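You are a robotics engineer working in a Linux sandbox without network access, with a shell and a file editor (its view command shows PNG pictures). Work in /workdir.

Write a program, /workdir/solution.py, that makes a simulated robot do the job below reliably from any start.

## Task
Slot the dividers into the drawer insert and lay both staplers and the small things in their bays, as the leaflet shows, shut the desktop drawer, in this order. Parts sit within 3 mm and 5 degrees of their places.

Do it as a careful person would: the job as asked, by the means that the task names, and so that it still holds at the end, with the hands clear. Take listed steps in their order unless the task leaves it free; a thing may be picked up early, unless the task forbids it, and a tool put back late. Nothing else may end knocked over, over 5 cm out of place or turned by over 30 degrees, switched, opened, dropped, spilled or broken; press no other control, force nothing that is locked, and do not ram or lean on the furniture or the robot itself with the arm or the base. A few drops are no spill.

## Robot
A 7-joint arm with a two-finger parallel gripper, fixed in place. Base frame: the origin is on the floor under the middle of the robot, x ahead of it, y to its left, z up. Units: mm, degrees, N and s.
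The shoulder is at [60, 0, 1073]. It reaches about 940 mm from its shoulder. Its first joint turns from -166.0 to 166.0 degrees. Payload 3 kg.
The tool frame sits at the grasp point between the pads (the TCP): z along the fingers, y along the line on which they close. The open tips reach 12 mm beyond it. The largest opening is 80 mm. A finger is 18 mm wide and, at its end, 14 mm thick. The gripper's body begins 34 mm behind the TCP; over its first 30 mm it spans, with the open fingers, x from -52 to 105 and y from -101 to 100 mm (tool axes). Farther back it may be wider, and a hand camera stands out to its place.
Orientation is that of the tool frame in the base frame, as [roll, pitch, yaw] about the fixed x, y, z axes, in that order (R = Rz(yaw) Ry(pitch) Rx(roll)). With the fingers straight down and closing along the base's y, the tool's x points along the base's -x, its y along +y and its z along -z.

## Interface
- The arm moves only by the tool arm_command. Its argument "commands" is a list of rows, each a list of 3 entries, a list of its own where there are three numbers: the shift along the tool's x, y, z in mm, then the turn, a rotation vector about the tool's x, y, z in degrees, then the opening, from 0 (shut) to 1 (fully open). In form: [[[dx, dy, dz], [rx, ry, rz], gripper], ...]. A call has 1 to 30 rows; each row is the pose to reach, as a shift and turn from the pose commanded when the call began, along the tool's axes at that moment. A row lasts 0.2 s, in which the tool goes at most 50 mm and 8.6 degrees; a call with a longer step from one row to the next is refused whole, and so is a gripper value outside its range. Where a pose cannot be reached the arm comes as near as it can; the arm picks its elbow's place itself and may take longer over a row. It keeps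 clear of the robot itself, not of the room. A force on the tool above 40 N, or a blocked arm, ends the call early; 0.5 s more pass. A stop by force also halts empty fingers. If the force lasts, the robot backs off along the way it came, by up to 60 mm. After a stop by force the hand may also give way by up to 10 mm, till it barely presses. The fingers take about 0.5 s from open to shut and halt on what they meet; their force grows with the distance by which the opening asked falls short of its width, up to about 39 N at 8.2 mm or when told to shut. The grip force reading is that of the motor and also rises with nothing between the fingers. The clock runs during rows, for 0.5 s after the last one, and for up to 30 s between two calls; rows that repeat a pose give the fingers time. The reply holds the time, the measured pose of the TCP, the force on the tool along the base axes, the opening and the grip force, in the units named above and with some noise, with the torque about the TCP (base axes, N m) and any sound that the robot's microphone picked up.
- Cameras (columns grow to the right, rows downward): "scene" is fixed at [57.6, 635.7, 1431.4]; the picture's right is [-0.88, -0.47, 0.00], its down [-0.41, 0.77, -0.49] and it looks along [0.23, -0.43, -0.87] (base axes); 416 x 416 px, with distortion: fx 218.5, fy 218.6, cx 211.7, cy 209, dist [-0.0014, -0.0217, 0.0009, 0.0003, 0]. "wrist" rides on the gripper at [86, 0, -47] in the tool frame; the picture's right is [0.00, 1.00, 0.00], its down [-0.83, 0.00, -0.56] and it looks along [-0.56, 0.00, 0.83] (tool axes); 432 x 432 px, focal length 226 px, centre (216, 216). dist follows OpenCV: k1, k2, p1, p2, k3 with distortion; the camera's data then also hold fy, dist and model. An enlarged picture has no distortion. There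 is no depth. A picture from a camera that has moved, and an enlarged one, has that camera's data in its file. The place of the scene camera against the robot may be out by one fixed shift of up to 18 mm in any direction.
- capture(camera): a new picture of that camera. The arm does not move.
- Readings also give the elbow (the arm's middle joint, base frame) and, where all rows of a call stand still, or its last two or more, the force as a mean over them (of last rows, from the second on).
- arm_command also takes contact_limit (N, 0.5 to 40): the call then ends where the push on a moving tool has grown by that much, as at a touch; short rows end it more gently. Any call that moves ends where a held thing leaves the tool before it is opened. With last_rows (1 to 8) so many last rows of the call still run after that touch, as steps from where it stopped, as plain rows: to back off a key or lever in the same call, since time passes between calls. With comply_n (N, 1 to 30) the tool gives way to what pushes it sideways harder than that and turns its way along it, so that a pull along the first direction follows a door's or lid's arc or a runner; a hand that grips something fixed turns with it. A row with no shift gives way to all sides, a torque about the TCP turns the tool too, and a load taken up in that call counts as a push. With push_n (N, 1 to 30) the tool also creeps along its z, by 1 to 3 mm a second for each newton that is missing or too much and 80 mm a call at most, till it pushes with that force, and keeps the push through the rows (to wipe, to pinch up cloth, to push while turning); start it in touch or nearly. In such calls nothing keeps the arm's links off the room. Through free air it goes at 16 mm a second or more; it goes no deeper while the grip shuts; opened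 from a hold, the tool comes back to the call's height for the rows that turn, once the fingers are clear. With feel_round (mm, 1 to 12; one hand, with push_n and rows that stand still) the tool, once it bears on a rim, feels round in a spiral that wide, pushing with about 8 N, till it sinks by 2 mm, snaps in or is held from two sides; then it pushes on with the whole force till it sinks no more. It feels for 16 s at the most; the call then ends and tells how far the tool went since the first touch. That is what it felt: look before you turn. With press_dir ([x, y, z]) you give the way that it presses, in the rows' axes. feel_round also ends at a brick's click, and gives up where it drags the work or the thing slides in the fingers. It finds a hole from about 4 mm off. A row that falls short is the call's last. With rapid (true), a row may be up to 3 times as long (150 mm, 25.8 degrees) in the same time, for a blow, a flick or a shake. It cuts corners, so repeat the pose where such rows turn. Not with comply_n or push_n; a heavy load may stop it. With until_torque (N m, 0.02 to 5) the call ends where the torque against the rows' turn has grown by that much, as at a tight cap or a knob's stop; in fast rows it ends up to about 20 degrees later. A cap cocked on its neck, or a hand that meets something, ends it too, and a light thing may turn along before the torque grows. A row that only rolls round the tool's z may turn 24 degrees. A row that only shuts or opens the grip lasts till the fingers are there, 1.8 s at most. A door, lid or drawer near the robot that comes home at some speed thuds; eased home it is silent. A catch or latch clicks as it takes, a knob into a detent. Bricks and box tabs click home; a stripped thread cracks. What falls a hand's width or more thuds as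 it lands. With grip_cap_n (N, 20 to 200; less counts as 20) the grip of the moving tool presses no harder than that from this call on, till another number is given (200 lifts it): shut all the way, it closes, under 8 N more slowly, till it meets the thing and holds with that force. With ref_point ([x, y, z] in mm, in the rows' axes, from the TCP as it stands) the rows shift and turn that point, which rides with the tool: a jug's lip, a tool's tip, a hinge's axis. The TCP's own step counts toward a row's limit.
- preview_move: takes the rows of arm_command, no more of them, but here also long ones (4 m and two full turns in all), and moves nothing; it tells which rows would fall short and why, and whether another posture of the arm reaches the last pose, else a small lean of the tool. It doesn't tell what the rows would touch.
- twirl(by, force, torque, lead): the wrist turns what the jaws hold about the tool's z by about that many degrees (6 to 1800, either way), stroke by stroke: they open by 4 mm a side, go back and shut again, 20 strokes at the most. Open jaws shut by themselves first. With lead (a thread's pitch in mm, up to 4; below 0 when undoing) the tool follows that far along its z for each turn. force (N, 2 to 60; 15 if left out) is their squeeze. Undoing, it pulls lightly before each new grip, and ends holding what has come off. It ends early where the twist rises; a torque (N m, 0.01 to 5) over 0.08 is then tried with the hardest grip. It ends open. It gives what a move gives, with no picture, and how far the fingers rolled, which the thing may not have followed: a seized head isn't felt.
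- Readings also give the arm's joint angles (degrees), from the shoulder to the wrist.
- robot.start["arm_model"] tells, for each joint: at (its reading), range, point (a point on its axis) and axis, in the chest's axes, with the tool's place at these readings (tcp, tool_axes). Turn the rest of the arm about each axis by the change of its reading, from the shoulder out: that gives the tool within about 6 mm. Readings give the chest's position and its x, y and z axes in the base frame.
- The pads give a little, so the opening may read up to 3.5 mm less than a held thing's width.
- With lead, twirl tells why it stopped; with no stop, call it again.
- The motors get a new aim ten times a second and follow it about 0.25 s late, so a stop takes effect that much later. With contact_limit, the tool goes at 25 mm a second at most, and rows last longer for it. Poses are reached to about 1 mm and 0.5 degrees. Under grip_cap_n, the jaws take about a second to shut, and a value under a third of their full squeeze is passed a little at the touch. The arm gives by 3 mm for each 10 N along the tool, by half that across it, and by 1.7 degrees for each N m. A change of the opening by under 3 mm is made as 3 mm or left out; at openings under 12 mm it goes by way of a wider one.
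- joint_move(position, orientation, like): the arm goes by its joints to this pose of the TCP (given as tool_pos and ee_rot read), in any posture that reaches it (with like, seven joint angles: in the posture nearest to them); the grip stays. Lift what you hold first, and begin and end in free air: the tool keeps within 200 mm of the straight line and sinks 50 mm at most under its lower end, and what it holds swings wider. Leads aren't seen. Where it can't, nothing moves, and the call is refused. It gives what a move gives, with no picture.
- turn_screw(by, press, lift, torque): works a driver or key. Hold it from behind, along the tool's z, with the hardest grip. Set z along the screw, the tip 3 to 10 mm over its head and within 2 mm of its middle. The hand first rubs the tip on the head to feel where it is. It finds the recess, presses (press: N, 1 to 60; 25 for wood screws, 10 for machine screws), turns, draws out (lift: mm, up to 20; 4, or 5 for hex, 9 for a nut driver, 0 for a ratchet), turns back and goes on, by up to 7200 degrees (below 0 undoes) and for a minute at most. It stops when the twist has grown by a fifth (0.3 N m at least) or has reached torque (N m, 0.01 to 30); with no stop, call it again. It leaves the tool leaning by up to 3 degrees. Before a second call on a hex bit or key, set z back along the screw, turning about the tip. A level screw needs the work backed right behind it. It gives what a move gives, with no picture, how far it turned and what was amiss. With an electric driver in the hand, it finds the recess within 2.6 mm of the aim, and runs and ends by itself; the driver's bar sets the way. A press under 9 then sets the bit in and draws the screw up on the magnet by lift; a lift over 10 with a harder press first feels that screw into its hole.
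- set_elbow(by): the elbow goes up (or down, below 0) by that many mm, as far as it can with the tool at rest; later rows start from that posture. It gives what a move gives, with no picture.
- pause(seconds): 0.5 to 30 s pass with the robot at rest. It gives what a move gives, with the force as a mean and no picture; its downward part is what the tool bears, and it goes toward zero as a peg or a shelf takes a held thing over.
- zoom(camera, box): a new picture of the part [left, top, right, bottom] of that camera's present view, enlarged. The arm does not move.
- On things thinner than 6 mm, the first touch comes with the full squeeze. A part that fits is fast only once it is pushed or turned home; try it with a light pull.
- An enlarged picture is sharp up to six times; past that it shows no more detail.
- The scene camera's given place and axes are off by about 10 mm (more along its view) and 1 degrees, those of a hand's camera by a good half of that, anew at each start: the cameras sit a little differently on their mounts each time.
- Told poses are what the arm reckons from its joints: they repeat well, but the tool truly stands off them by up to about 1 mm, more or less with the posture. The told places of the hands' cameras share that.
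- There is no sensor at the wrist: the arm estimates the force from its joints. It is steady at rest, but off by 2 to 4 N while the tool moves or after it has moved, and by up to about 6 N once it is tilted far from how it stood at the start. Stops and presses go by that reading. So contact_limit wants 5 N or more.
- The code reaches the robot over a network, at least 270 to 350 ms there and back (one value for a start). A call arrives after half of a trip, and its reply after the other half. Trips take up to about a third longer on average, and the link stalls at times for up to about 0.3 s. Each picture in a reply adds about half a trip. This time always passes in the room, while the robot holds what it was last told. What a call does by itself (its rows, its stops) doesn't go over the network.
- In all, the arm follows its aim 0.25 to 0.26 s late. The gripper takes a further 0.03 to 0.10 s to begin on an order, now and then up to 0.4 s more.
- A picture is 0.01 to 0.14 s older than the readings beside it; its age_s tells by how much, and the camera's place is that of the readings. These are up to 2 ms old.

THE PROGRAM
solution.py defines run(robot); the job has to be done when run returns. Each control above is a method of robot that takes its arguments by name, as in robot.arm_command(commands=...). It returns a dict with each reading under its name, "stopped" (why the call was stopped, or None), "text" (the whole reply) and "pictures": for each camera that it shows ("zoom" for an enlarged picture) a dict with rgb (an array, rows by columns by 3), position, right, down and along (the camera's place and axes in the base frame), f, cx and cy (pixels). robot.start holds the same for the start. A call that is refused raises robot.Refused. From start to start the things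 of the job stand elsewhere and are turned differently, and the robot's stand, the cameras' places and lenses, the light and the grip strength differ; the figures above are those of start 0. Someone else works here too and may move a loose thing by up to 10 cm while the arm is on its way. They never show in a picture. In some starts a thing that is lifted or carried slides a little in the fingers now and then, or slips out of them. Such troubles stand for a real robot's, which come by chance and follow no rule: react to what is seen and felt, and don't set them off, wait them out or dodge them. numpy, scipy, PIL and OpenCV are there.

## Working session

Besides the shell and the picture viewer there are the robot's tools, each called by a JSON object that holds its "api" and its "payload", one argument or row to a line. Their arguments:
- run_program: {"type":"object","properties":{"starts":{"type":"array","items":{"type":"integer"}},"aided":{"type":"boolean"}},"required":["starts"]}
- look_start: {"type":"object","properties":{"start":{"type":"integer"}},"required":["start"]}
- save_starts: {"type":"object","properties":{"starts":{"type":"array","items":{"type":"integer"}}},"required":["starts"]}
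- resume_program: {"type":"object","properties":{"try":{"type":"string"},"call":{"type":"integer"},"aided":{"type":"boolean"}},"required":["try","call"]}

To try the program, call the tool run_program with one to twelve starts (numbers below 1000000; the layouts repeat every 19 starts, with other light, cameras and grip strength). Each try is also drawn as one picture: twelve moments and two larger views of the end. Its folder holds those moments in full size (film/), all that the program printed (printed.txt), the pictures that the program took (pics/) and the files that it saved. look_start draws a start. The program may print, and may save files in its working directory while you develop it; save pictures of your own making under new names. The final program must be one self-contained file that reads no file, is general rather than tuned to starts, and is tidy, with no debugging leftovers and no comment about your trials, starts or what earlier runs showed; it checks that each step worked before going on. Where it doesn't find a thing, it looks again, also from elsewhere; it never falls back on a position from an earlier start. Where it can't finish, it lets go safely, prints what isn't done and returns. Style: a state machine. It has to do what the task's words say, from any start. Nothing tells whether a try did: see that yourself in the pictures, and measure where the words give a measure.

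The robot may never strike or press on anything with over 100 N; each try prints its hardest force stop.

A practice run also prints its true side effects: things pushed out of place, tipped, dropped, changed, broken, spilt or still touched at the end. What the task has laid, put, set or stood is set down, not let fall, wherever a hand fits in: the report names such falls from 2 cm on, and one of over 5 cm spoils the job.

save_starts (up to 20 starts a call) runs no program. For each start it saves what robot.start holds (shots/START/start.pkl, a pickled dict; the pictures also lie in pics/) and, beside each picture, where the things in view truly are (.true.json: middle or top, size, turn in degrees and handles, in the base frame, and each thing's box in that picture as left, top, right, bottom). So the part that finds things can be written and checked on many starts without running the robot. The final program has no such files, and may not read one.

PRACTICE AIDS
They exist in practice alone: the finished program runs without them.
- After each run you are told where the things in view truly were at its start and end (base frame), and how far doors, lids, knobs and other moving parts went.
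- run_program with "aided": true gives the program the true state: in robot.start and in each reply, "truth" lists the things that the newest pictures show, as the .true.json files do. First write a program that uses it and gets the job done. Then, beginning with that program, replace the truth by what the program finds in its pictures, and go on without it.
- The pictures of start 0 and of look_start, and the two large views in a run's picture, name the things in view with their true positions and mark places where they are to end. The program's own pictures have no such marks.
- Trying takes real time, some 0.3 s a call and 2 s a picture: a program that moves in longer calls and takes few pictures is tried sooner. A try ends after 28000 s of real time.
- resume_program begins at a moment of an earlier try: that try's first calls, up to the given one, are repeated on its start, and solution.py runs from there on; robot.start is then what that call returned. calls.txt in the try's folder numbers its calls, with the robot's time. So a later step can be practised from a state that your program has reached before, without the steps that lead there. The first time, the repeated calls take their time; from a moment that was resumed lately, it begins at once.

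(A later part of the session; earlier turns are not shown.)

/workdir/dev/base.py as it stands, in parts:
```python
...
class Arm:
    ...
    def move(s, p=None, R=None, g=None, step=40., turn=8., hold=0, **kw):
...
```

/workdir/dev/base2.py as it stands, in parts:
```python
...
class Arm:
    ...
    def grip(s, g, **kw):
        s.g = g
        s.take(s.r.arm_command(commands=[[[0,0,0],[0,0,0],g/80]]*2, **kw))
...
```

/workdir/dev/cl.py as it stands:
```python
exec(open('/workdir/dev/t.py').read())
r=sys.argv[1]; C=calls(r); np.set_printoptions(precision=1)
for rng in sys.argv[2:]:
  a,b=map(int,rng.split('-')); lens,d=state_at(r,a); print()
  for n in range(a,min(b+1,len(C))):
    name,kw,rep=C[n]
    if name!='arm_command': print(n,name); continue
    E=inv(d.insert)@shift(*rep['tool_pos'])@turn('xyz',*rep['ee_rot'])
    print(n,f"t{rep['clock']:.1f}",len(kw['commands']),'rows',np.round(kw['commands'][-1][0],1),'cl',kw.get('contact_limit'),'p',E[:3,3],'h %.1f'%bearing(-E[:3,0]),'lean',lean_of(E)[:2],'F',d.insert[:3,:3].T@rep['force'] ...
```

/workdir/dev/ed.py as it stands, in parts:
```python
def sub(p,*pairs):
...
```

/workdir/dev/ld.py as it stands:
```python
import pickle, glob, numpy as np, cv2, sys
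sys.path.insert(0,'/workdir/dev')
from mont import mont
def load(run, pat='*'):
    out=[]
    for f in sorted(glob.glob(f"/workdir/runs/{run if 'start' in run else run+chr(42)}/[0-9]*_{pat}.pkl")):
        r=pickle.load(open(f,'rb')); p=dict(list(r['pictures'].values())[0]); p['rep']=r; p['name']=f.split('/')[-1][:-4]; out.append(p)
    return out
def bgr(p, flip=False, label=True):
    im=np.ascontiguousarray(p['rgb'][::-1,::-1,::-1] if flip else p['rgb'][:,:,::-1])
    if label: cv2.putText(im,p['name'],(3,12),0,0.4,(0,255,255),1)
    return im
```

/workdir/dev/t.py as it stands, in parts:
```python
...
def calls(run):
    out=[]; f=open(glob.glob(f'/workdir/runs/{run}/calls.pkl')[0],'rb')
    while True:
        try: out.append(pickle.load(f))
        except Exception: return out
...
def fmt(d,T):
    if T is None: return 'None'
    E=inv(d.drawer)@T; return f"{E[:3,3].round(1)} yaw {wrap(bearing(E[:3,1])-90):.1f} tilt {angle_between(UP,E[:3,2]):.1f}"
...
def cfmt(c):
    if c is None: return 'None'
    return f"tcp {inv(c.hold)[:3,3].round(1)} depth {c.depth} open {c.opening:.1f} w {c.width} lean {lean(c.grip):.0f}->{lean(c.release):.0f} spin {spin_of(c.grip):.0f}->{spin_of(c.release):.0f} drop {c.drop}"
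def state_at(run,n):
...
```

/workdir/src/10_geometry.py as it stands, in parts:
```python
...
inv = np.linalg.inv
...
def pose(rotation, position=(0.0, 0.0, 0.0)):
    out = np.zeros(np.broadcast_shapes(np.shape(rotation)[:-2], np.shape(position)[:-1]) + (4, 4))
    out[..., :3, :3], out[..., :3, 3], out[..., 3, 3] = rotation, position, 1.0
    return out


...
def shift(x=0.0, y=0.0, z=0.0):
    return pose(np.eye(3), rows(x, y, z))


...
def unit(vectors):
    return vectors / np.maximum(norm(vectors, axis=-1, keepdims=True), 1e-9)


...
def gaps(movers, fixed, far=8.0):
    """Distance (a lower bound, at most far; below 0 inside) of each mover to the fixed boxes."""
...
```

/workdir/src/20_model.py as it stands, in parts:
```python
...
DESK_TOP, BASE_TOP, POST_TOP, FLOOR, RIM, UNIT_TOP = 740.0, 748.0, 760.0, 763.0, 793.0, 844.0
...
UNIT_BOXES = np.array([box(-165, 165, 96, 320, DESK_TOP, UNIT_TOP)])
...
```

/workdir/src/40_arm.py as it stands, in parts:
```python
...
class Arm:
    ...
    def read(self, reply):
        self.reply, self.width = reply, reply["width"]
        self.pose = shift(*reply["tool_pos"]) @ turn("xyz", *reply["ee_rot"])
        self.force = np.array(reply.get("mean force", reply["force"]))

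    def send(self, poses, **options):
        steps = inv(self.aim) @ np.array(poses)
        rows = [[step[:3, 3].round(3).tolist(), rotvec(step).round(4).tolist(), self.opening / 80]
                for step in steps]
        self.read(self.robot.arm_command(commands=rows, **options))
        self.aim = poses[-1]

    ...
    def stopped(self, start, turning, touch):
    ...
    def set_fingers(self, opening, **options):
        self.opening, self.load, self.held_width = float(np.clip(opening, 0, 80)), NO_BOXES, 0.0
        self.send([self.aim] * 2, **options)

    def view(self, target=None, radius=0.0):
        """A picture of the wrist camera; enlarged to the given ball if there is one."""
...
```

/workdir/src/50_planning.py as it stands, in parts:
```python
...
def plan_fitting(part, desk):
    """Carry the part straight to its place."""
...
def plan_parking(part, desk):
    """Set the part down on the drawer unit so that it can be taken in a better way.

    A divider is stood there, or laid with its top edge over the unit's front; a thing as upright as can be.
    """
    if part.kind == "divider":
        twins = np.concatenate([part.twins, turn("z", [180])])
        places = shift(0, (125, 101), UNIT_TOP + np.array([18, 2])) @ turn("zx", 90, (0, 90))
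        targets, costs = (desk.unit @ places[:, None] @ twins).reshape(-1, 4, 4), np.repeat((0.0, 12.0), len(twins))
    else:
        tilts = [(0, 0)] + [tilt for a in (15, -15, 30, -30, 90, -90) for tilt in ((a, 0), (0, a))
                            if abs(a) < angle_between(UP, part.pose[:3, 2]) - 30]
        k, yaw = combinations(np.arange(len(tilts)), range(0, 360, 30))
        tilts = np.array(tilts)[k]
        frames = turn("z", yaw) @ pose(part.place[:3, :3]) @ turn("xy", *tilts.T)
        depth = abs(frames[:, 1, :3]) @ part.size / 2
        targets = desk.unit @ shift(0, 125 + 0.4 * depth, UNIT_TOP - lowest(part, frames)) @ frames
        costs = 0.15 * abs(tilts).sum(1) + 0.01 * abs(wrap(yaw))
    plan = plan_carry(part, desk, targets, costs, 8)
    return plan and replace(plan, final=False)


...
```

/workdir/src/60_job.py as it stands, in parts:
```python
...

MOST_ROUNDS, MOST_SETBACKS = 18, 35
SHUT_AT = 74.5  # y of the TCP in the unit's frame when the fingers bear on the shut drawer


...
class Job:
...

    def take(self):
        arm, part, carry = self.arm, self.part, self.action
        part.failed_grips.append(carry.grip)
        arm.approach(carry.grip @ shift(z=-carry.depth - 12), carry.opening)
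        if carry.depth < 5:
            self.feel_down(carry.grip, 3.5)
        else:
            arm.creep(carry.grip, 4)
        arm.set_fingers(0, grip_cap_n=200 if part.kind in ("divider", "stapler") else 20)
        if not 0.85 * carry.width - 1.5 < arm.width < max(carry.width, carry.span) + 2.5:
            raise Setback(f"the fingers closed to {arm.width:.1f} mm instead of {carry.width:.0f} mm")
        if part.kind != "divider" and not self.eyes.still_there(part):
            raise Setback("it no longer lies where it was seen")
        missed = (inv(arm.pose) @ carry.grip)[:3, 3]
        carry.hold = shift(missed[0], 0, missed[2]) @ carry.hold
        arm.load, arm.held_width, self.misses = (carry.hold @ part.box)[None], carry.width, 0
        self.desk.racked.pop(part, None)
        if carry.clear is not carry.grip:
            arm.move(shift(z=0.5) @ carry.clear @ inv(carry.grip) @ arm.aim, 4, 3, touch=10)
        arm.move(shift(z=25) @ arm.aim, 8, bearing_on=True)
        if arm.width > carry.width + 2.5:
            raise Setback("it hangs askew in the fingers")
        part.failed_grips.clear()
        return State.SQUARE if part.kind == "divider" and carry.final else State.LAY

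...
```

```bash
cd /workdir && cat src/20_model.py
```

```text
# ---------------------------------------------------------------------------------------
# The shapes of the hand, the furniture and the parts. Furniture frames have their origin on
# the floor, x to the right and y to the back.
# ---------------------------------------------------------------------------------------

TIP = 12.0
DESK_TOP, BASE_TOP, POST_TOP, FLOOR, RIM, UNIT_TOP = 740.0, 748.0, 760.0, 763.0, 793.0, 844.0
UNDERSIDE = 747.0
INNER_X, INNER_Y = 143.0, 93.0
SLOTS = (-72.0, -2.0, 70.0)
RACK_SLOTS = shift((-54, 18, 54, -18), (0, 0, 0, 1.4), BASE_TOP + 18)


def hand_boxes(opening):
    """Both pads, the rest of the fingers, then body, wrist and camera, in the tool frame."""
    layers = ((9.0, 14.5, -6.5, TIP), (10.0, 17.5, -11.0, -6.5),
              (10.5, 21.0, -17.0, -11.0), (10.5, 26.5, -34.0, -17.0))
    fingers = [box(-wide, wide, side * opening / 2, side * (opening / 2 + thick), z0, z1)
               for wide, thick, z0, z1 in layers for side in (-1, 1)]
    return np.array(fingers + [
        box(-23, 23, -101, 101, -42, -34), box(-31, 31, -103, 103, -105, -42),
        box(-52, -28, -16, 16, -95, -34), box(-50, 50, -50, 50, -260, -105),
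        box(70, 106, -24, 24, -80, -37)])


def walls(x, y, thick, z0, z1):
    return [b for s in (-1, 1) for b in (
        box(s * x, s * (x + thick), -y - thick, y + thick, z0, z1),
        box(-x, x, s * y, s * (y + thick), z0, z1))]


def loop(x0, x1, y0, y1, z):
    """Directed edges round a level rectangle that is lighter than what surrounds it."""
    corners = np.array([(x0, y0, z), (x1, y0, z), (x1, y1, z), (x0, y1, z)], float)
    return np.stack([corners, np.roll(corners, -1, 0)], axis=1)


DESK_BOXES = np.array([box(-900, 900, -400, 600, 600, DESK_TOP)])
WALL_BOXES = np.array([box(-700, -570, -1500, 700, DESK_TOP, 2000)])
LEAFLET_BOXES = np.array([box(-300, 600, 380, 520, DESK_TOP, 1150)])
RACK_BOXES = np.array([box(-75, 75, -100, 100, DESK_TOP, BASE_TOP)] + [
    box(x - 7.3, x + 7.3, s * 42, s * 58, BASE_TOP, POST_TOP)
    for x in RACK_SLOTS[:, 0, 3] for s in (-1, 1)])
UNIT_BOXES = np.array([box(-165, 165, 96, 320, DESK_TOP, UNIT_TOP)])
FRONT_BOXES = np.array([box(-162, 162, -121, -105, UNDERSIDE, 841), box(-56, 56, -146, -121, 796, 808)])
RUNNER_BOXES = np.array([box(s * 148, s * 158, -105, 96, 760, 786) for s in (-1, 1)])
DRAWER_BOXES = np.array([*walls(148, 98, 5, UNDERSIDE, 796), *FRONT_BOXES, *RUNNER_BOXES])
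UNDER_DRAWER = np.array([box(-x, x, y, 96, 600, 758) for x, y in ((158, -105), (162, -121), (56, -146))])
PALE_BOXES = np.array([*WALL_BOXES, *LEAFLET_BOXES, *RUNNER_BOXES, FRONT_BOXES[1],
                       *(box(s * 158, s * 166, 95, 321, DESK_TOP, UNIT_TOP) for s in (-1, 1)),
                       *(box(-166, 166, y, y + 7, UNIT_TOP - 8, UNIT_TOP) for y in (95, 314))])
INSERT_BOXES = np.array(
    walls(INNER_X, INNER_Y, 3, FLOOR, RIM) + [box(-146, 146, -96, 96, UNDERSIDE, FLOOR)]
    + [box(x - 5.6, x + 5.6, s * 86, s * INNER_Y, FLOOR, RIM) for x in SLOTS for s in (-1, 1)]
    + [box(136, INNER_X, -5.6, 5.6, FLOOR, RIM)])


def solid(points):
    """Mesh of a convex body: for each edge its two ends and the normals to its left and right."""
    hull = ConvexHull(points)
    sides = {}
    for corners, normal in zip(hull.simplices, hull.equations[:, :3]):
        a, b, c = points[corners]
        order = corners if np.cross(b - a, c - a) @ normal > 0 else corners[::-1]
        sides.update({(i, j): normal for i, j in zip(order, np.roll(order, -1))})
    return np.array([(points[i], points[j], normal, sides[j, i]) for (i, j), normal in sides.items()
                     if i < j and normal @ sides[j, i] < 0.99999])


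def patch(corners):
    """Mesh of a flat patch of another colour; its corners run clockwise as seen from outside."""
    corners = np.array(corners, float)
    normal = unit(np.cross(corners[2] - corners[1], corners[1] - corners[0]))
    return np.array([(a, b, normal, np.zeros(3)) for a, b in zip(corners, np.roll(corners, -1, 0))])


def circle(radius, z, count):
    angles = np.arange(count) * 2 * math.pi / count
    return np.c_[radius * np.cos(angles), radius * np.sin(angles), np.full(count, z)]


def shell(sections, profile):
    """Points of a cover from cross-sections (y, half width, bottom, top) of one profile."""
    return np.array([(side * across * half, y, low + up * (high - low))
                     for y, half, low, high in sections for across, up in profile for side in (-1, 1)])


def prism(half, outline):
    return np.array([(side * half, y, z) for y, z in outline for side in (-1, 1)], float)


@dataclass(eq=False)
class Part:
    """A thing to fit, with x across, y along and z up from its middle.

    place is its goal in the insert's frame, twins are the turns that leave it the same, and the
    y axis of each of its pinches is a line on which the fingers may close. notch is 1 or -1 for a
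    notch in the top or bottom edge.
    """
    name: str
    step: int
    kind: str
    colour: str
    size: np.ndarray
    mesh: np.ndarray
    place: np.ndarray
    twins: np.ndarray
    pinches: tuple
    notch: int = 0
    pose: np.ndarray = None
    placed: bool = False
    rounds: int = 0
    put_off: int = 0
    failed_grips: list = field(default_factory=list)
    touches: list = field(default_factory=list)

    @property
    def box(self):
        return block(*self.size)


def make_parts():
    """The parts by the leaflet's steps, each with the place that the leaflet shows."""
    by_sides, by_ends, by_height = turn("z", 90), np.eye(4), turn("ZX", 90, 90)
    one_way, either_end = turn("z", [0]), turn("z", [0, 180])
    any_way = turn("xz", *combinations((0, 180), (0, 180)))
    all_round = turn("xz", *combinations((0, 180), range(0, 360, 30)))

    def divider(name, step, length, place, twins, notch=0):
        size = np.array([4.0, length, 36.0])
        return Part(name, step, "divider", "cream", size, solid(CUBE * size / 2),
                    shift(z=FLOOR + 18) @ place, twins, (by_sides, by_height), notch)

    def thing(name, step, kind, size, mesh, place, pinches, twins=one_way):
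        return Part(name, step, kind, name.split()[0], np.array(size, float), mesh,
                    shift(z=FLOOR + size[2] / 2) @ place, twins, pinches)

    cover = solid(shell(
        [(-76.5, 15, -4, 7), (-72.5, 15, -3, 13), (-33, 15.3, -0.3, 21), (18, 16, 3.5, 26.5),
         (58, 16.7, 7, 27.5), (67.7, 16.5, 9, 23.3), (72.5, 7.5, 10, 22)],
        [(1, 0), (1, 0.25), (0.9, 0.68), (0.6, 0.9), (0.2, 1)]))
    roll = np.concatenate([solid(np.vstack([circle(23.7, -9.7, 24), circle(23.7, 9.7, 24)])),
                           patch(circle(15, 9.7, 16)[::-1]), patch(circle(15, -9.7, 16))])
    wedge = solid(prism(13.3, [(-26, -16), (-26.5, 0.7), (24.7, 16.7), (26.3, -16)]))
    carton = np.concatenate([solid(CUBE * (18, 30.8, 10.7)), patch(
        [(-18, -30.8, 10.7), (-18, -8, 10.7), (18, -8, 10.7), (18, -30.8, 10.7)])])
    return [
        divider("first plain divider", 2, 185, shift(SLOTS[0]), any_way),
        divider("second plain divider", 2, 185, shift(SLOTS[1]), any_way),
        divider("notched divider", 3, 185, shift(SLOTS[2]), either_end, 1),
        divider("short divider", 4, 142, shift(71.5) @ turn("z", -90), one_way, -1),
        thing("red stapler", 5, "stapler", (34, 152, 51), cover, shift(-108.5) @ turn("z", 180),
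              (by_sides, by_height)),
        thing("blue stapler", 5, "stapler", (34, 152, 51), cover, shift(-37) @ turn("z", 180),
              (by_sides, by_height)),
        thing("orange tape roll", 6, "tape", (48, 48, 19), roll, shift(107.5, -47.5),
              (*turn("z", range(0, 180, 30)), by_height), all_round),
        thing("green staple remover", 6, "remover", (28, 54, 35), wedge, shift(34, 47.5),
              (by_sides, by_ends)),
        thing("yellow staple refill", 6, "refill", (36, 62, 22), carton, shift(34, -47.5),
              (by_sides, by_ends, by_height))]
```

```bash
cd /workdir && cat tmp/pl.py; cat dev/mk.sh; cat dev/ed.py; python3 dev/cl.py 030_start90 173-178 | cut -c1-900
```

```text
exec(open('/workdir/dev/ds.py').read())
import time
for a in sys.argv[1:]:
    run,n,i=a.split(':'); lens,d=state_at(run,int(n)); p=d.parts[int(i)]; print(a,fmt(d,p.pose),'liftable',d.liftable(p,p.pose,-1))
    for f in (plan_fitting,plan_parking): print('  ',f.__name__,cfmt(f(p,d)))
    t=time.time(); s=plan_shift(p,d); print('   shift %.1f'%(time.time()-t),s and (s.on_top,fmt(d,s.start),fmt(d,s.path[-1]@s.start)))
#!/bin/sh
cd /workdir; cat src/[1-9]*.py dev/rec.py dev/job.py > solution.py; for n in "$@"; do cat dev/$n.py >> solution.py; done; python3 -m py_compile solution.py
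def sub(p,*pairs):
    import glob; p=glob.glob('/workdir/src/'+p+'*')[0] if '/' not in p else p
    s=open(p).read()
    for a,b in pairs:
        if isinstance(a,tuple):
            assert s.count(a[0])==1,(p,a,s.count(a[0])); i=s.index(a[0]); j=s.index(a[1],i+1) if a[1] else len(s); s=s[:i]+b+s[j:]
        else:
            assert s.count(a)==1,(p,a,s.count(a)); s=s.replace(a,b)
    open(p,'w').write(s)

173 t389.9 3 rows [-0.   8.8  7.4] cl 8.0 p [  3.6  69.3 866.9] h 160.1 lean [ 47.  -17.1] F [-2.4  1.4 -1.9] w 33.9 
174 t392.4 8 rows [ 0. -0. 28.] cl 8.0 p [ 10.4  88.5 848.9] h 160.1 lean [ 46.9 -17. ] F [-1.7  0.4 -1.4] w 33.9 
175 t393.9 2 rows [0. 0. 0.] cl None p [  9.8  85.6 852.5] h 160.2 lean [ 47.2 -16.9] F [-2.6 -0.3  4.1] w 0.0 stopped in row 1: the force on the tool passe
176 t396.4 8 rows [  0.   0. -30.] cl None p [  2.3  63.8 871.1] h 160.1 lean [ 47.  -17.1] F [-3.3  2.3 -2.2] w 0.0 
177 t398.1 4 rows [  0.  -43.8 -36.8] cl None p [  1.6  63.5 927.9] h 160.2 lean [ 46.9 -16.9] F [-3.   0.4 -0.9] w 0.0 
178 t400.8 9 rows [  -0.3  101.1 -116.7] cl None p [-50.3 -80.9 926.1] h 160.1 lean [-0.1  0. ] F [-0.7 -0.1  1.2] w 80.0 
```

```bash
cd /workdir && cat src/45_looking.py
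```

```text
# ---------------------------------------------------------------------------------------
# Keeping track of the desk
# ---------------------------------------------------------------------------------------

class Desk:
    """Where the furniture and the parts were last seen."""

    def __init__(self):
        self.drawer = self.unit = self.insert = self.rack = None
        self.parts = make_parts()
        self.slots = dict(zip(self.parts, RACK_SLOTS))
        self.racked = dict(self.slots)

    def part_boxes(self, parts):
        return np.array([part.pose @ part.box for part in parts if part.pose is not None]).reshape(-1, 4, 4)

    def furniture(self):
        return np.concatenate([self.drawer @ np.concatenate([DESK_BOXES, WALL_BOXES, LEAFLET_BOXES, DRAWER_BOXES]),
                               self.unit @ UNIT_BOXES, self.insert @ INSERT_BOXES])

    def obstacles(self, but):
        return np.concatenate([self.furniture(), NO_BOXES if self.rack is None else self.rack @ RACK_BOXES,
                               self.part_boxes(part for part in self.parts if part.name != but.name)])

    def screens(self, part):
        boxes = self.obstacles(part)
        return boxes[tops(boxes) > FLOOR + 10]

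    def lookalikes(self, part):
        if part.kind != "divider":
            return self.drawer @ LEAFLET_BOXES
        others = self.part_boxes(other for other in self.slots if other is not part)
        return np.concatenate([self.drawer @ PALE_BOXES, others])

    def holds(self, points, margin=0):
        """Whether the points lie over the part of the desk top that is in use."""
        return (abs(apply(inv(self.drawer), points)[..., :2] - (60, 20)) < np.array([560, 260]) - margin).all(-1)

    def in_drawer(self, frame):
        return frame is not None and (abs((inv(self.drawer) @ frame)[:2, 3]) < (INNER_X, INNER_Y)).all()

    def taken(self, part, frame):
        """Whether furniture or another divider is known to stand at frame."""
        errors = [inv(other.pose) @ frame for other in self.slots if other is not part and other.pose is not None]
        return (any(norm(error[[0, 2], 3]) < 3 and abs(error[1, 1]) > 0.99 for error in errors)
                or gaps(frame @ block(0.1, part.size[1] - 40, 26), self.drawer @ PALE_BOXES) < -0.5)

    def bears(self, part, frame):
        """Whether the part would rest on something at frame."""
        return lowest(part, frame) < POST_TOP + 3 or gaps(frame @ part.box, self.obstacles(part)) < 3

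    def liftable(self, part, frames, margin):
        """Whether the part would lie clear of the hollows in the unit and under the drawer."""
        hollows = np.concatenate([self.unit @ UNIT_BOXES, self.drawer @ UNDER_DRAWER])
        return gaps(frames @ block(*part.size - (3 if part.kind == "divider" else 16)), hollows) > margin

    def target(self, part):
        return self.insert @ part.place

    def vacant(self, part):
        """Whether the part's place is clear of parts that do not belong there."""
        strays = self.part_boxes(other for other in self.parts if other is not part and not other.placed)
        return gaps(shift(z=15) @ self.target(part) @ block(*part.size + (0, 0, 30)), strays) > -2

    def misfit(self, part):
        """Distance and angle between the part and its place."""
        errors = inv(self.target(part)) @ part.pose @ part.twins
        angles = angle_between(UP, errors[:, :3, 2]) if part.kind == "tape" else norm(rotvec(errors), axis=1)
        return norm(errors[0, :3, 3]), angles.min()

    def fits(self, part):
        """Whether the part is in its place; the more rounds it has taken, the less margin is asked for."""
        distance, angle = self.misfit(part)
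        return distance < min(1.6 + 0.2 * part.rounds, 2.7) and angle < min(2.6 + 0.3 * part.rounds, 4.5)


class Eyes:
    """Takes the wrist camera round and enters what it sees on the desk."""

    def __init__(self, arm, desk):
        self.arm, self.desk = arm, desk

    def station(self, position, heading, pitch):
        """Bring the camera to position, or as near to it as the arm reaches."""
        tool = shift(*position) @ down(heading, pitch) @ shift(*-CAMERA[:3, 3])
        outward = unit((tool[:3, 3] - SHOULDER) * (1, 1, 0))
        options = shift(*np.outer(outward, sorted(range(-400, 201, 10), key=abs))) @ tool
        free = within_reach(options)
        if self.desk.insert is not None:
            free &= gaps(options @ box(-110, 110, -110, 110, -260, 0), self.desk.furniture()) > 0
        if not free.any():
            raise Setback("the camera cannot be brought there")
        self.arm.travel(options[free.argmax()])

    def view(self, target=None, radius=0.0):
        view = self.arm.view(target, radius)
        mark_on_unit(view, self.desk.unit)
        return view

    def face(self, target, side, distance):
        """Look down at target at a slant, which keeps the glare off glossy tops."""
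        heading = azimuth(target) + side
        self.station(target - distance * down(heading, 30)[:3, 2], heading, 0)

    def circle_round(self, target, radius, sides=(-65, 0, 65)):
        views = []
        for side in sides if spin_of(self.arm.aim) < -40 else sides[::-1]:
            self.face(target, side, max(230, 1.8 * radius))
            views.append(self.view(target, radius))
        return views

    def spot_drawer(self):
        """A wide view of the open drawer, and its rough pose."""
        scene = self.arm.robot.capture(camera="scene")["pictures"]["scene"]
        towards = azimuth(spot_drawer(View(scene, Lens()))[0][:3, 3])
        for heading in (towards, 0, 45, -45, 90, -90):
            self.station(SHOULDER + apply(turn("z", heading), (370, 0, 185)), heading, -8)
            view = self.arm.view()
            drawer, score = spot_drawer(view)
            if score > 0.4:
                return view, drawer
        raise Setback("no open drawer is in sight")

    def survey(self):
        """Find the drawer, and learn the camera's colour cast and its true place on the hand."""
        self.arm.lens = Lens()
        wide, drawer = self.spot_drawer()
        white = apply(drawer, dict(DRAWER_PATTERN)["white"])
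        pixels = wide.project(white[wide.shows(white)])
        self.arm.lens.gains = 220 / np.array([np.median(sample(wide.rgb[..., i], pixels)) for i in range(3)])
        views, close = [wide], []
        for x, y, side, pitch in ((-110, 0, 0, -8), (0, 70, 260, -8), (110, 0, 180, -8), (0, -45, 90, -15)):
            self.station(apply(drawer, (x, y, 1000)), bearing(drawer[:3, 0]) + side, pitch)
            views.append(self.arm.view())
            close += [self.arm.view(apply(drawer, (half, 0, 780)), 120) for half in (-75, 75)]
        drawer = fit_edges(views, drawer_outline, drawer, (15, 15, 0, 0, 0, 4), (25, 14, 9, 5),
                           drawer @ FRONT_BOXES, (6, 6, 6, 0.05, 0.05, 0.05)).pose
        screens = drawer @ np.concatenate([FRONT_BOXES, UNIT_BOXES, INSERT_BOXES[5:]])
        fit = Fit(drawer)
        for group, reaches in ((views, (4, 3, 2, 1.5)), (close, (2, 1.5, 1.5))):
            fit = fit_edges(group, insert_outline, fit.pose, (5, 5, 0, 0, 0, 2), reaches, screens, (6, 6, 6, 1, 1, 1))
        if fit.support < 0.4:
            raise Setback("the insert does not show clearly")
        self.desk.drawer = self.desk.insert = fit.pose
        self.desk.unit = fit_edges(views, unit_outline, fit.pose, (3, 5, 0, 0, 0, 1), (6, 3, 2)).pose

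    def track_insert(self):
        """The insert lies loose in the drawer; the dividers that sit in it help to place it."""
        desk = self.desk
        seated = [apply(part.place, loop(-2, 2, -part.size[1] / 2, part.size[1] / 2, 18))
                  for part in desk.slots if part.placed]

        def outline(view, frame):
            return {**insert_outline(view, frame), **({"pale": np.concatenate(seated)} if seated else {})}

        self.station(apply(desk.insert, (0, -45, 1000)), bearing(desk.insert[:3, 1]), -15)
        views = [self.arm.view(apply(desk.insert, (half, 0, 780)), 120) for half in (-75, 75)]
        screens = np.concatenate([desk.drawer @ FRONT_BOXES, desk.insert @ INSERT_BOXES[5:], desk.part_boxes(desk.parts)])
        starts = [(desk.insert, 4)] + [(desk.insert @ shift(y=y), 9) for y in range(-40, 41, 4)]
        fit = max((fit_edges(views, outline, start, (4, 8, 0, 0, 0, 2), (reach, 3, 2, 1.5, 1.5), screens)
                   for start, reach in starts), key=lambda found: found.support * found.count)
        if fit.support < 0.3:
            raise Setback("the insert does not show clearly")
        desk.insert = fit.pose
        for part in desk.parts:
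            if part.placed:
                part.pose = desk.target(part)
        if norm(desk.insert[:2, 3] - desk.drawer[:2, 3]) > 4.5:
            desk.drawer = desk.insert
            desk.unit = fit_edges([self.arm.view()], unit_outline, desk.unit, (5, 5, 0, 0, 0, 2), (12, 6, 3, 2)).pose

    def track_rack(self):
        """Find the rack beside the drawer and the dividers that still stand in it."""
        desk = self.desk
        guess = desk.drawer @ shift(-280, -30) if desk.rack is None else desk.rack
        centres = itertools.chain([guess[:3, 3]], self.sightings(next(iter(desk.racked))))
        for x, y, _ in itertools.islice(centres, 4):
            views = self.circle_round(np.array([x, y, POST_TOP + 10]), 160)
            found = {} if desk.rack is None else self.standing(views, desk.rack)
            if len(found) < len(desk.racked):
                rack = spot_standing(views, desk.racked, pose(guess[:3, :3], (x, y, 0)),
                                     180 if desk.rack is None else 60, desk.drawer @ PALE_BOXES)
                found = max([found] + [self.standing(views, rack @ shift(36 * k)) for k in (0, 1, -1, 2, -2)], key=len)
            if found:
                break
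        desk.racked = {part: desk.slots[part] for part in found}
        for part, frame in found.items():
            part.pose = frame
            desk.rack = shift(*frame[:2, 3]) @ turn("z", bearing(frame[:3, 0])) @ shift(*-desk.slots[part][:2, 3])

    def standing(self, views, rack):
        """The poses of the dividers that show in their slots if the rack stands at this pose."""
        found, screens = {}, self.desk.drawer @ DRAWER_BOXES
        for part, slot in self.desk.racked.items():
            fit = fit_divider(part, views, rack @ slot, screens)
            if fit.support > 0.6 and recognise(part, views, fit.pose, screens) is not None:
                found[part] = fit.pose
        return found

    def sightings(self, part):
        """Places on the desk where the part's colour shows, from one wide view after another."""
        desk = self.desk
        side = -1 if part.kind == "divider" else 1
        spots = [apply(desk.drawer, (side * x, y, FLOOR))
                 for x, y in ((330, 0), (0, 0), (0, -190), (330, 170), (0, 200), (-330, 0))]
        for spot in spots if part.pose is None else [part.pose[:3, 3]] + spots:
            self.face(spot, 0, 380)
            found = blobs(self.view(), part, desk.lookalikes(part), spot[2] + 10)
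            yield from [place for place in found if desk.holds(place)][:2]

    def match(self, part, views, near):
        return Match(part, views, near, self.desk.screens(part), self.desk.lookalikes(part))

    def confirm(self, part, views, frame):
        """The part's pose if the views show it close to frame, else None."""
        desk = self.desk
        if part.kind == "divider" and part.placed:
            fit = fit_edges(views, part_outline(part), frame, (4, 0, 4, 2, 0, 2), (7, 4, 2, 1.5), desk.screens(part))
            return fit.pose if fit.support > 0.65 else None
        if part.kind == "divider":
            fit = fit_divider(part, views, frame, desk.screens(part))
            shown = fit.support > 0.65 and not desk.taken(part, fit.pose)
            return recognise(part, views, fit.pose, desk.screens(part)) if shown else None
        match = self.match(part, views, frame[:3, 3])
        frame = fit_thing(match, frame, desk.in_drawer(frame)).pose
        if part.kind == "tape":
            frame = frame @ turn("z", bearing((inv(frame) @ desk.insert)[:3, 0]))
        return frame if match.share(frame) > 0.55 else None

    def identify_thing(self, part, views, near):
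        """The thing's pose in these views, however it lies, or None."""
        spot = crossing(views, part, near, self.desk.lookalikes(part))
        return None if spot is None else self.confirm(part, views, self.match(part, views, spot).search(spot)[0])

    def identify_divider(self, part, views, near):
        """The divider's pose in these views, however it lies, or None."""
        desk = self.desk
        for frame in (part.pose, None if desk.rack is None else desk.rack @ desk.slots[part]):
            if frame is not None and norm(frame[:3, 3] - near) < 60:
                frame = self.confirm(part, views, frame)
                if frame is not None:
                    return frame
        match = self.match(part, views, near)
        frames = match.sweep(near)[:6]
        frames.append(match.levelled(shift(*frames[0][:3, 3]) @ turn("yz", 90, bearing(frames[0][:3, 1]) - 90)))
        for upright in shift(z=np.array([DESK_TOP, BASE_TOP, FLOOR, UNIT_TOP]) + 18):
            frames.append(spot_standing(views, {part: upright}, shift(*near[:2]), 92, desk.lookalikes(part)) @ upright)
        fits = [fit for fit in (fit_divider(part, views, frame, match.screens) for frame in frames)
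                if fit.support > (0.55 if desk.bears(part, fit.pose) else 0.9)
                and desk.holds(fit.pose[:3, 3]) and not desk.taken(part, fit.pose)]
        fits.sort(key=lambda fit: -fit.support * fit.count ** 0.3)
        frames = (recognise(part, views, fit.pose, match.screens) for fit in fits)
        return next((frame for frame in frames if frame is not None), None)

    def examine(self, part, near):
        """Look for the part from three sides, once more if it lies off the middle of the views."""
        identify = self.identify_divider if part.kind == "divider" else self.identify_thing
        for _ in range(2):
            frame = identify(part, self.circle_round(near, part.size[1] / 2 + 45), near)
            if frame is None:
                return False
            part.pose, off, near = frame, norm(frame[:3, 3] - near), frame[:3, 3]
            if off < 35:
                break
        return True

    def find(self, part):
        """Update the part's pose: where it is expected, else wherever its colour shows."""
        if part.kind == "divider" and self.desk.racked and not self.desk.in_drawer(part.pose):
            self.track_rack()
        return (part in self.desk.racked
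                or part.pose is not None and self.examine(part, part.pose[:3, 3])
                or any(self.examine(part, near) for near in self.sightings(part)))

    def still_there(self, part):
        """Whether the thing between the fingers lies as it was last seen."""
        return self.match(part, [self.arm.view()], part.pose[:3, 3]).share(part.pose) > 0.4
```

```bash
cd /workdir && cat dev/ds.py && cat > tmp/pk.py <<'EOF'
exec(open('/workdir/dev/ds.py').read())
lens,d=state_at('030_start90',172)
for i,p in enumerate(d.parts): print(i,p.name,p.placed,p.pose is not None and fmt(d,p.pose))
EOF
python3 tmp/pk.py
```

```text
# dataset of look triples: run, calls, desk before, truth
exec(open('/workdir/dev/t.py').read())
import re, os
def finds(run):
    log=open(f'/workdir/runs/{run}/log.txt').read()
    S=[(int(a),b,c) for a,b,c in re.findall(r'^\[(\d+) t\d+ cpu\d+\] (\w+) ?(.*)$',log,re.M)]
    return [(S[i][0],S[i+1][0],S[i][2],[s[1] for s in S[max(i-3,0):i]]) for i in range(len(S)-1) if S[i][1]=='FIND']
def views_of(C,ks,lens,d):
    vs=[V(pic(C,k),lens) for k in ks]
    for v in vs: mark_on_unit(v,d.unit)
    return vs
def centre_of(vs):
    M=np.zeros((3,3)); b=np.zeros(3)
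    for v in vs:
        ray=unit(v.camera[:3,:3]@np.r_[(216-v.centre)/v.focal,1]); A=np.eye(3)-np.outer(ray,ray); M+=A; b+=A@v.camera[:3,3]
    return np.linalg.solve(M,b)
def truths(C,ks):
    T={}
    for k in ks:
        for t in truth(C[k][2]).values(): T[(t['name'],tuple(np.round(np.array(t['centre'])/6)))]=t
    return list(T.values())
0 first plain divider True [-71.8  -0.4 781. ] yaw 0.0 tilt 0.0
1 second plain divider False [  0.6  99.6 846. ] yaw 90.1 tilt 90.0
2 notched divider False [-221.4  -95.   767.1] yaw -8.0 tilt 0.0
3 short divider False [-292.7  -82.7  766.7] yaw -8.4 tilt 0.2
4 red stapler False False
5 blue stapler False False
6 orange tape roll False False
7 green staple remover False False
8 yellow staple refill False False
```

```bash
cd /workdir && cat > tmp/pk.py <<'EOF'
exec(open('/workdir/dev/ds.py').read())
lens,d=state_at('030_start90',172)
p=d.parts[1]; base=p.pose.copy()
y0=(inv(d.unit)@base)[1,3]
for y in (98,100,101,102,103,104,105,106,108):
    p.pose=shift(*(d.unit[:3,1]*(y-y0)))@base
    c=plan_fitting(p,d)
    if c is None: print(y,None); continue
    held=c.grip@c.hold
    print(y,cfmt(c),'span %.1f'%c.span,'conflict %.1f'%gaps(held@p.box,d.unit@UNIT_BOXES))
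EOF
python3 tmp/pk.py; grep -h "stopped" runs/029_start7*/log.txt | head -5; python3 - <<'EOF'
import pickle
C=pickle.load(open('/workdir/runs/030_start90/calls.pkl','rb'))
print(C[175][2]['text'][:1500]); print(C[175][2]['stopped'])
EOF
```

```text
98 tcp [  0.  -10.2  10.5] depth 20.0 open 36.9 w 4.0 lean 50->20 spin 25->-47 drop 0 span 20.9 conflict -21.8
100 tcp [ 0.  -8.8 14.2] depth 16.0 open 33.6 w 4.0 lean 50->20 spin 25->-47 drop 0 span 17.6 conflict -23.1
101 tcp [ 0.  -8.8 14.2] depth 16.0 open 33.6 w 4.0 lean 50->20 spin 25->-47 drop 0 span 17.6 conflict -24.1
102 tcp [ 0.  -7.8 17.1] depth 13.0 open 31.1 w 4.0 lean 50->20 spin 25->-47 drop 0 span 15.1 conflict -24.6
103 tcp [ 0.  -7.8 17.1] depth 13.0 open 31.1 w 4.0 lean 50->20 spin 25->-47 drop 0 span 15.1 conflict -25.6
104 tcp [ 0. 11. 17.] depth 13.0 open 35.9 w 4.0 lean 40->10 spin -127->133 drop 0 span 19.9 conflict -27.3
105 tcp [ 0. 11. 17.] depth 13.0 open 35.9 w 4.0 lean 40->10 spin -127->133 drop 0 span 19.9 conflict -28.2
106 tcp [ 0. 11. 17.] depth 13.0 open 35.9 w 4.0 lean 40->10 spin -127->133 drop 0 span 19.9 conflict -29.1
108 tcp [  0.  -12.3  20. ] depth 10.0 open 32.3 w 4.0 lean 40->5 spin -132->-47 drop 0 span 16.3 conflict -27.5
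  >> 319 stopped in row 6: the held thing left the tool; the commanded pose is now the measured oneTraceback (most recent call last):
  File "<stdin>", line 3, in <module>
IndexError: tuple index out of range
```

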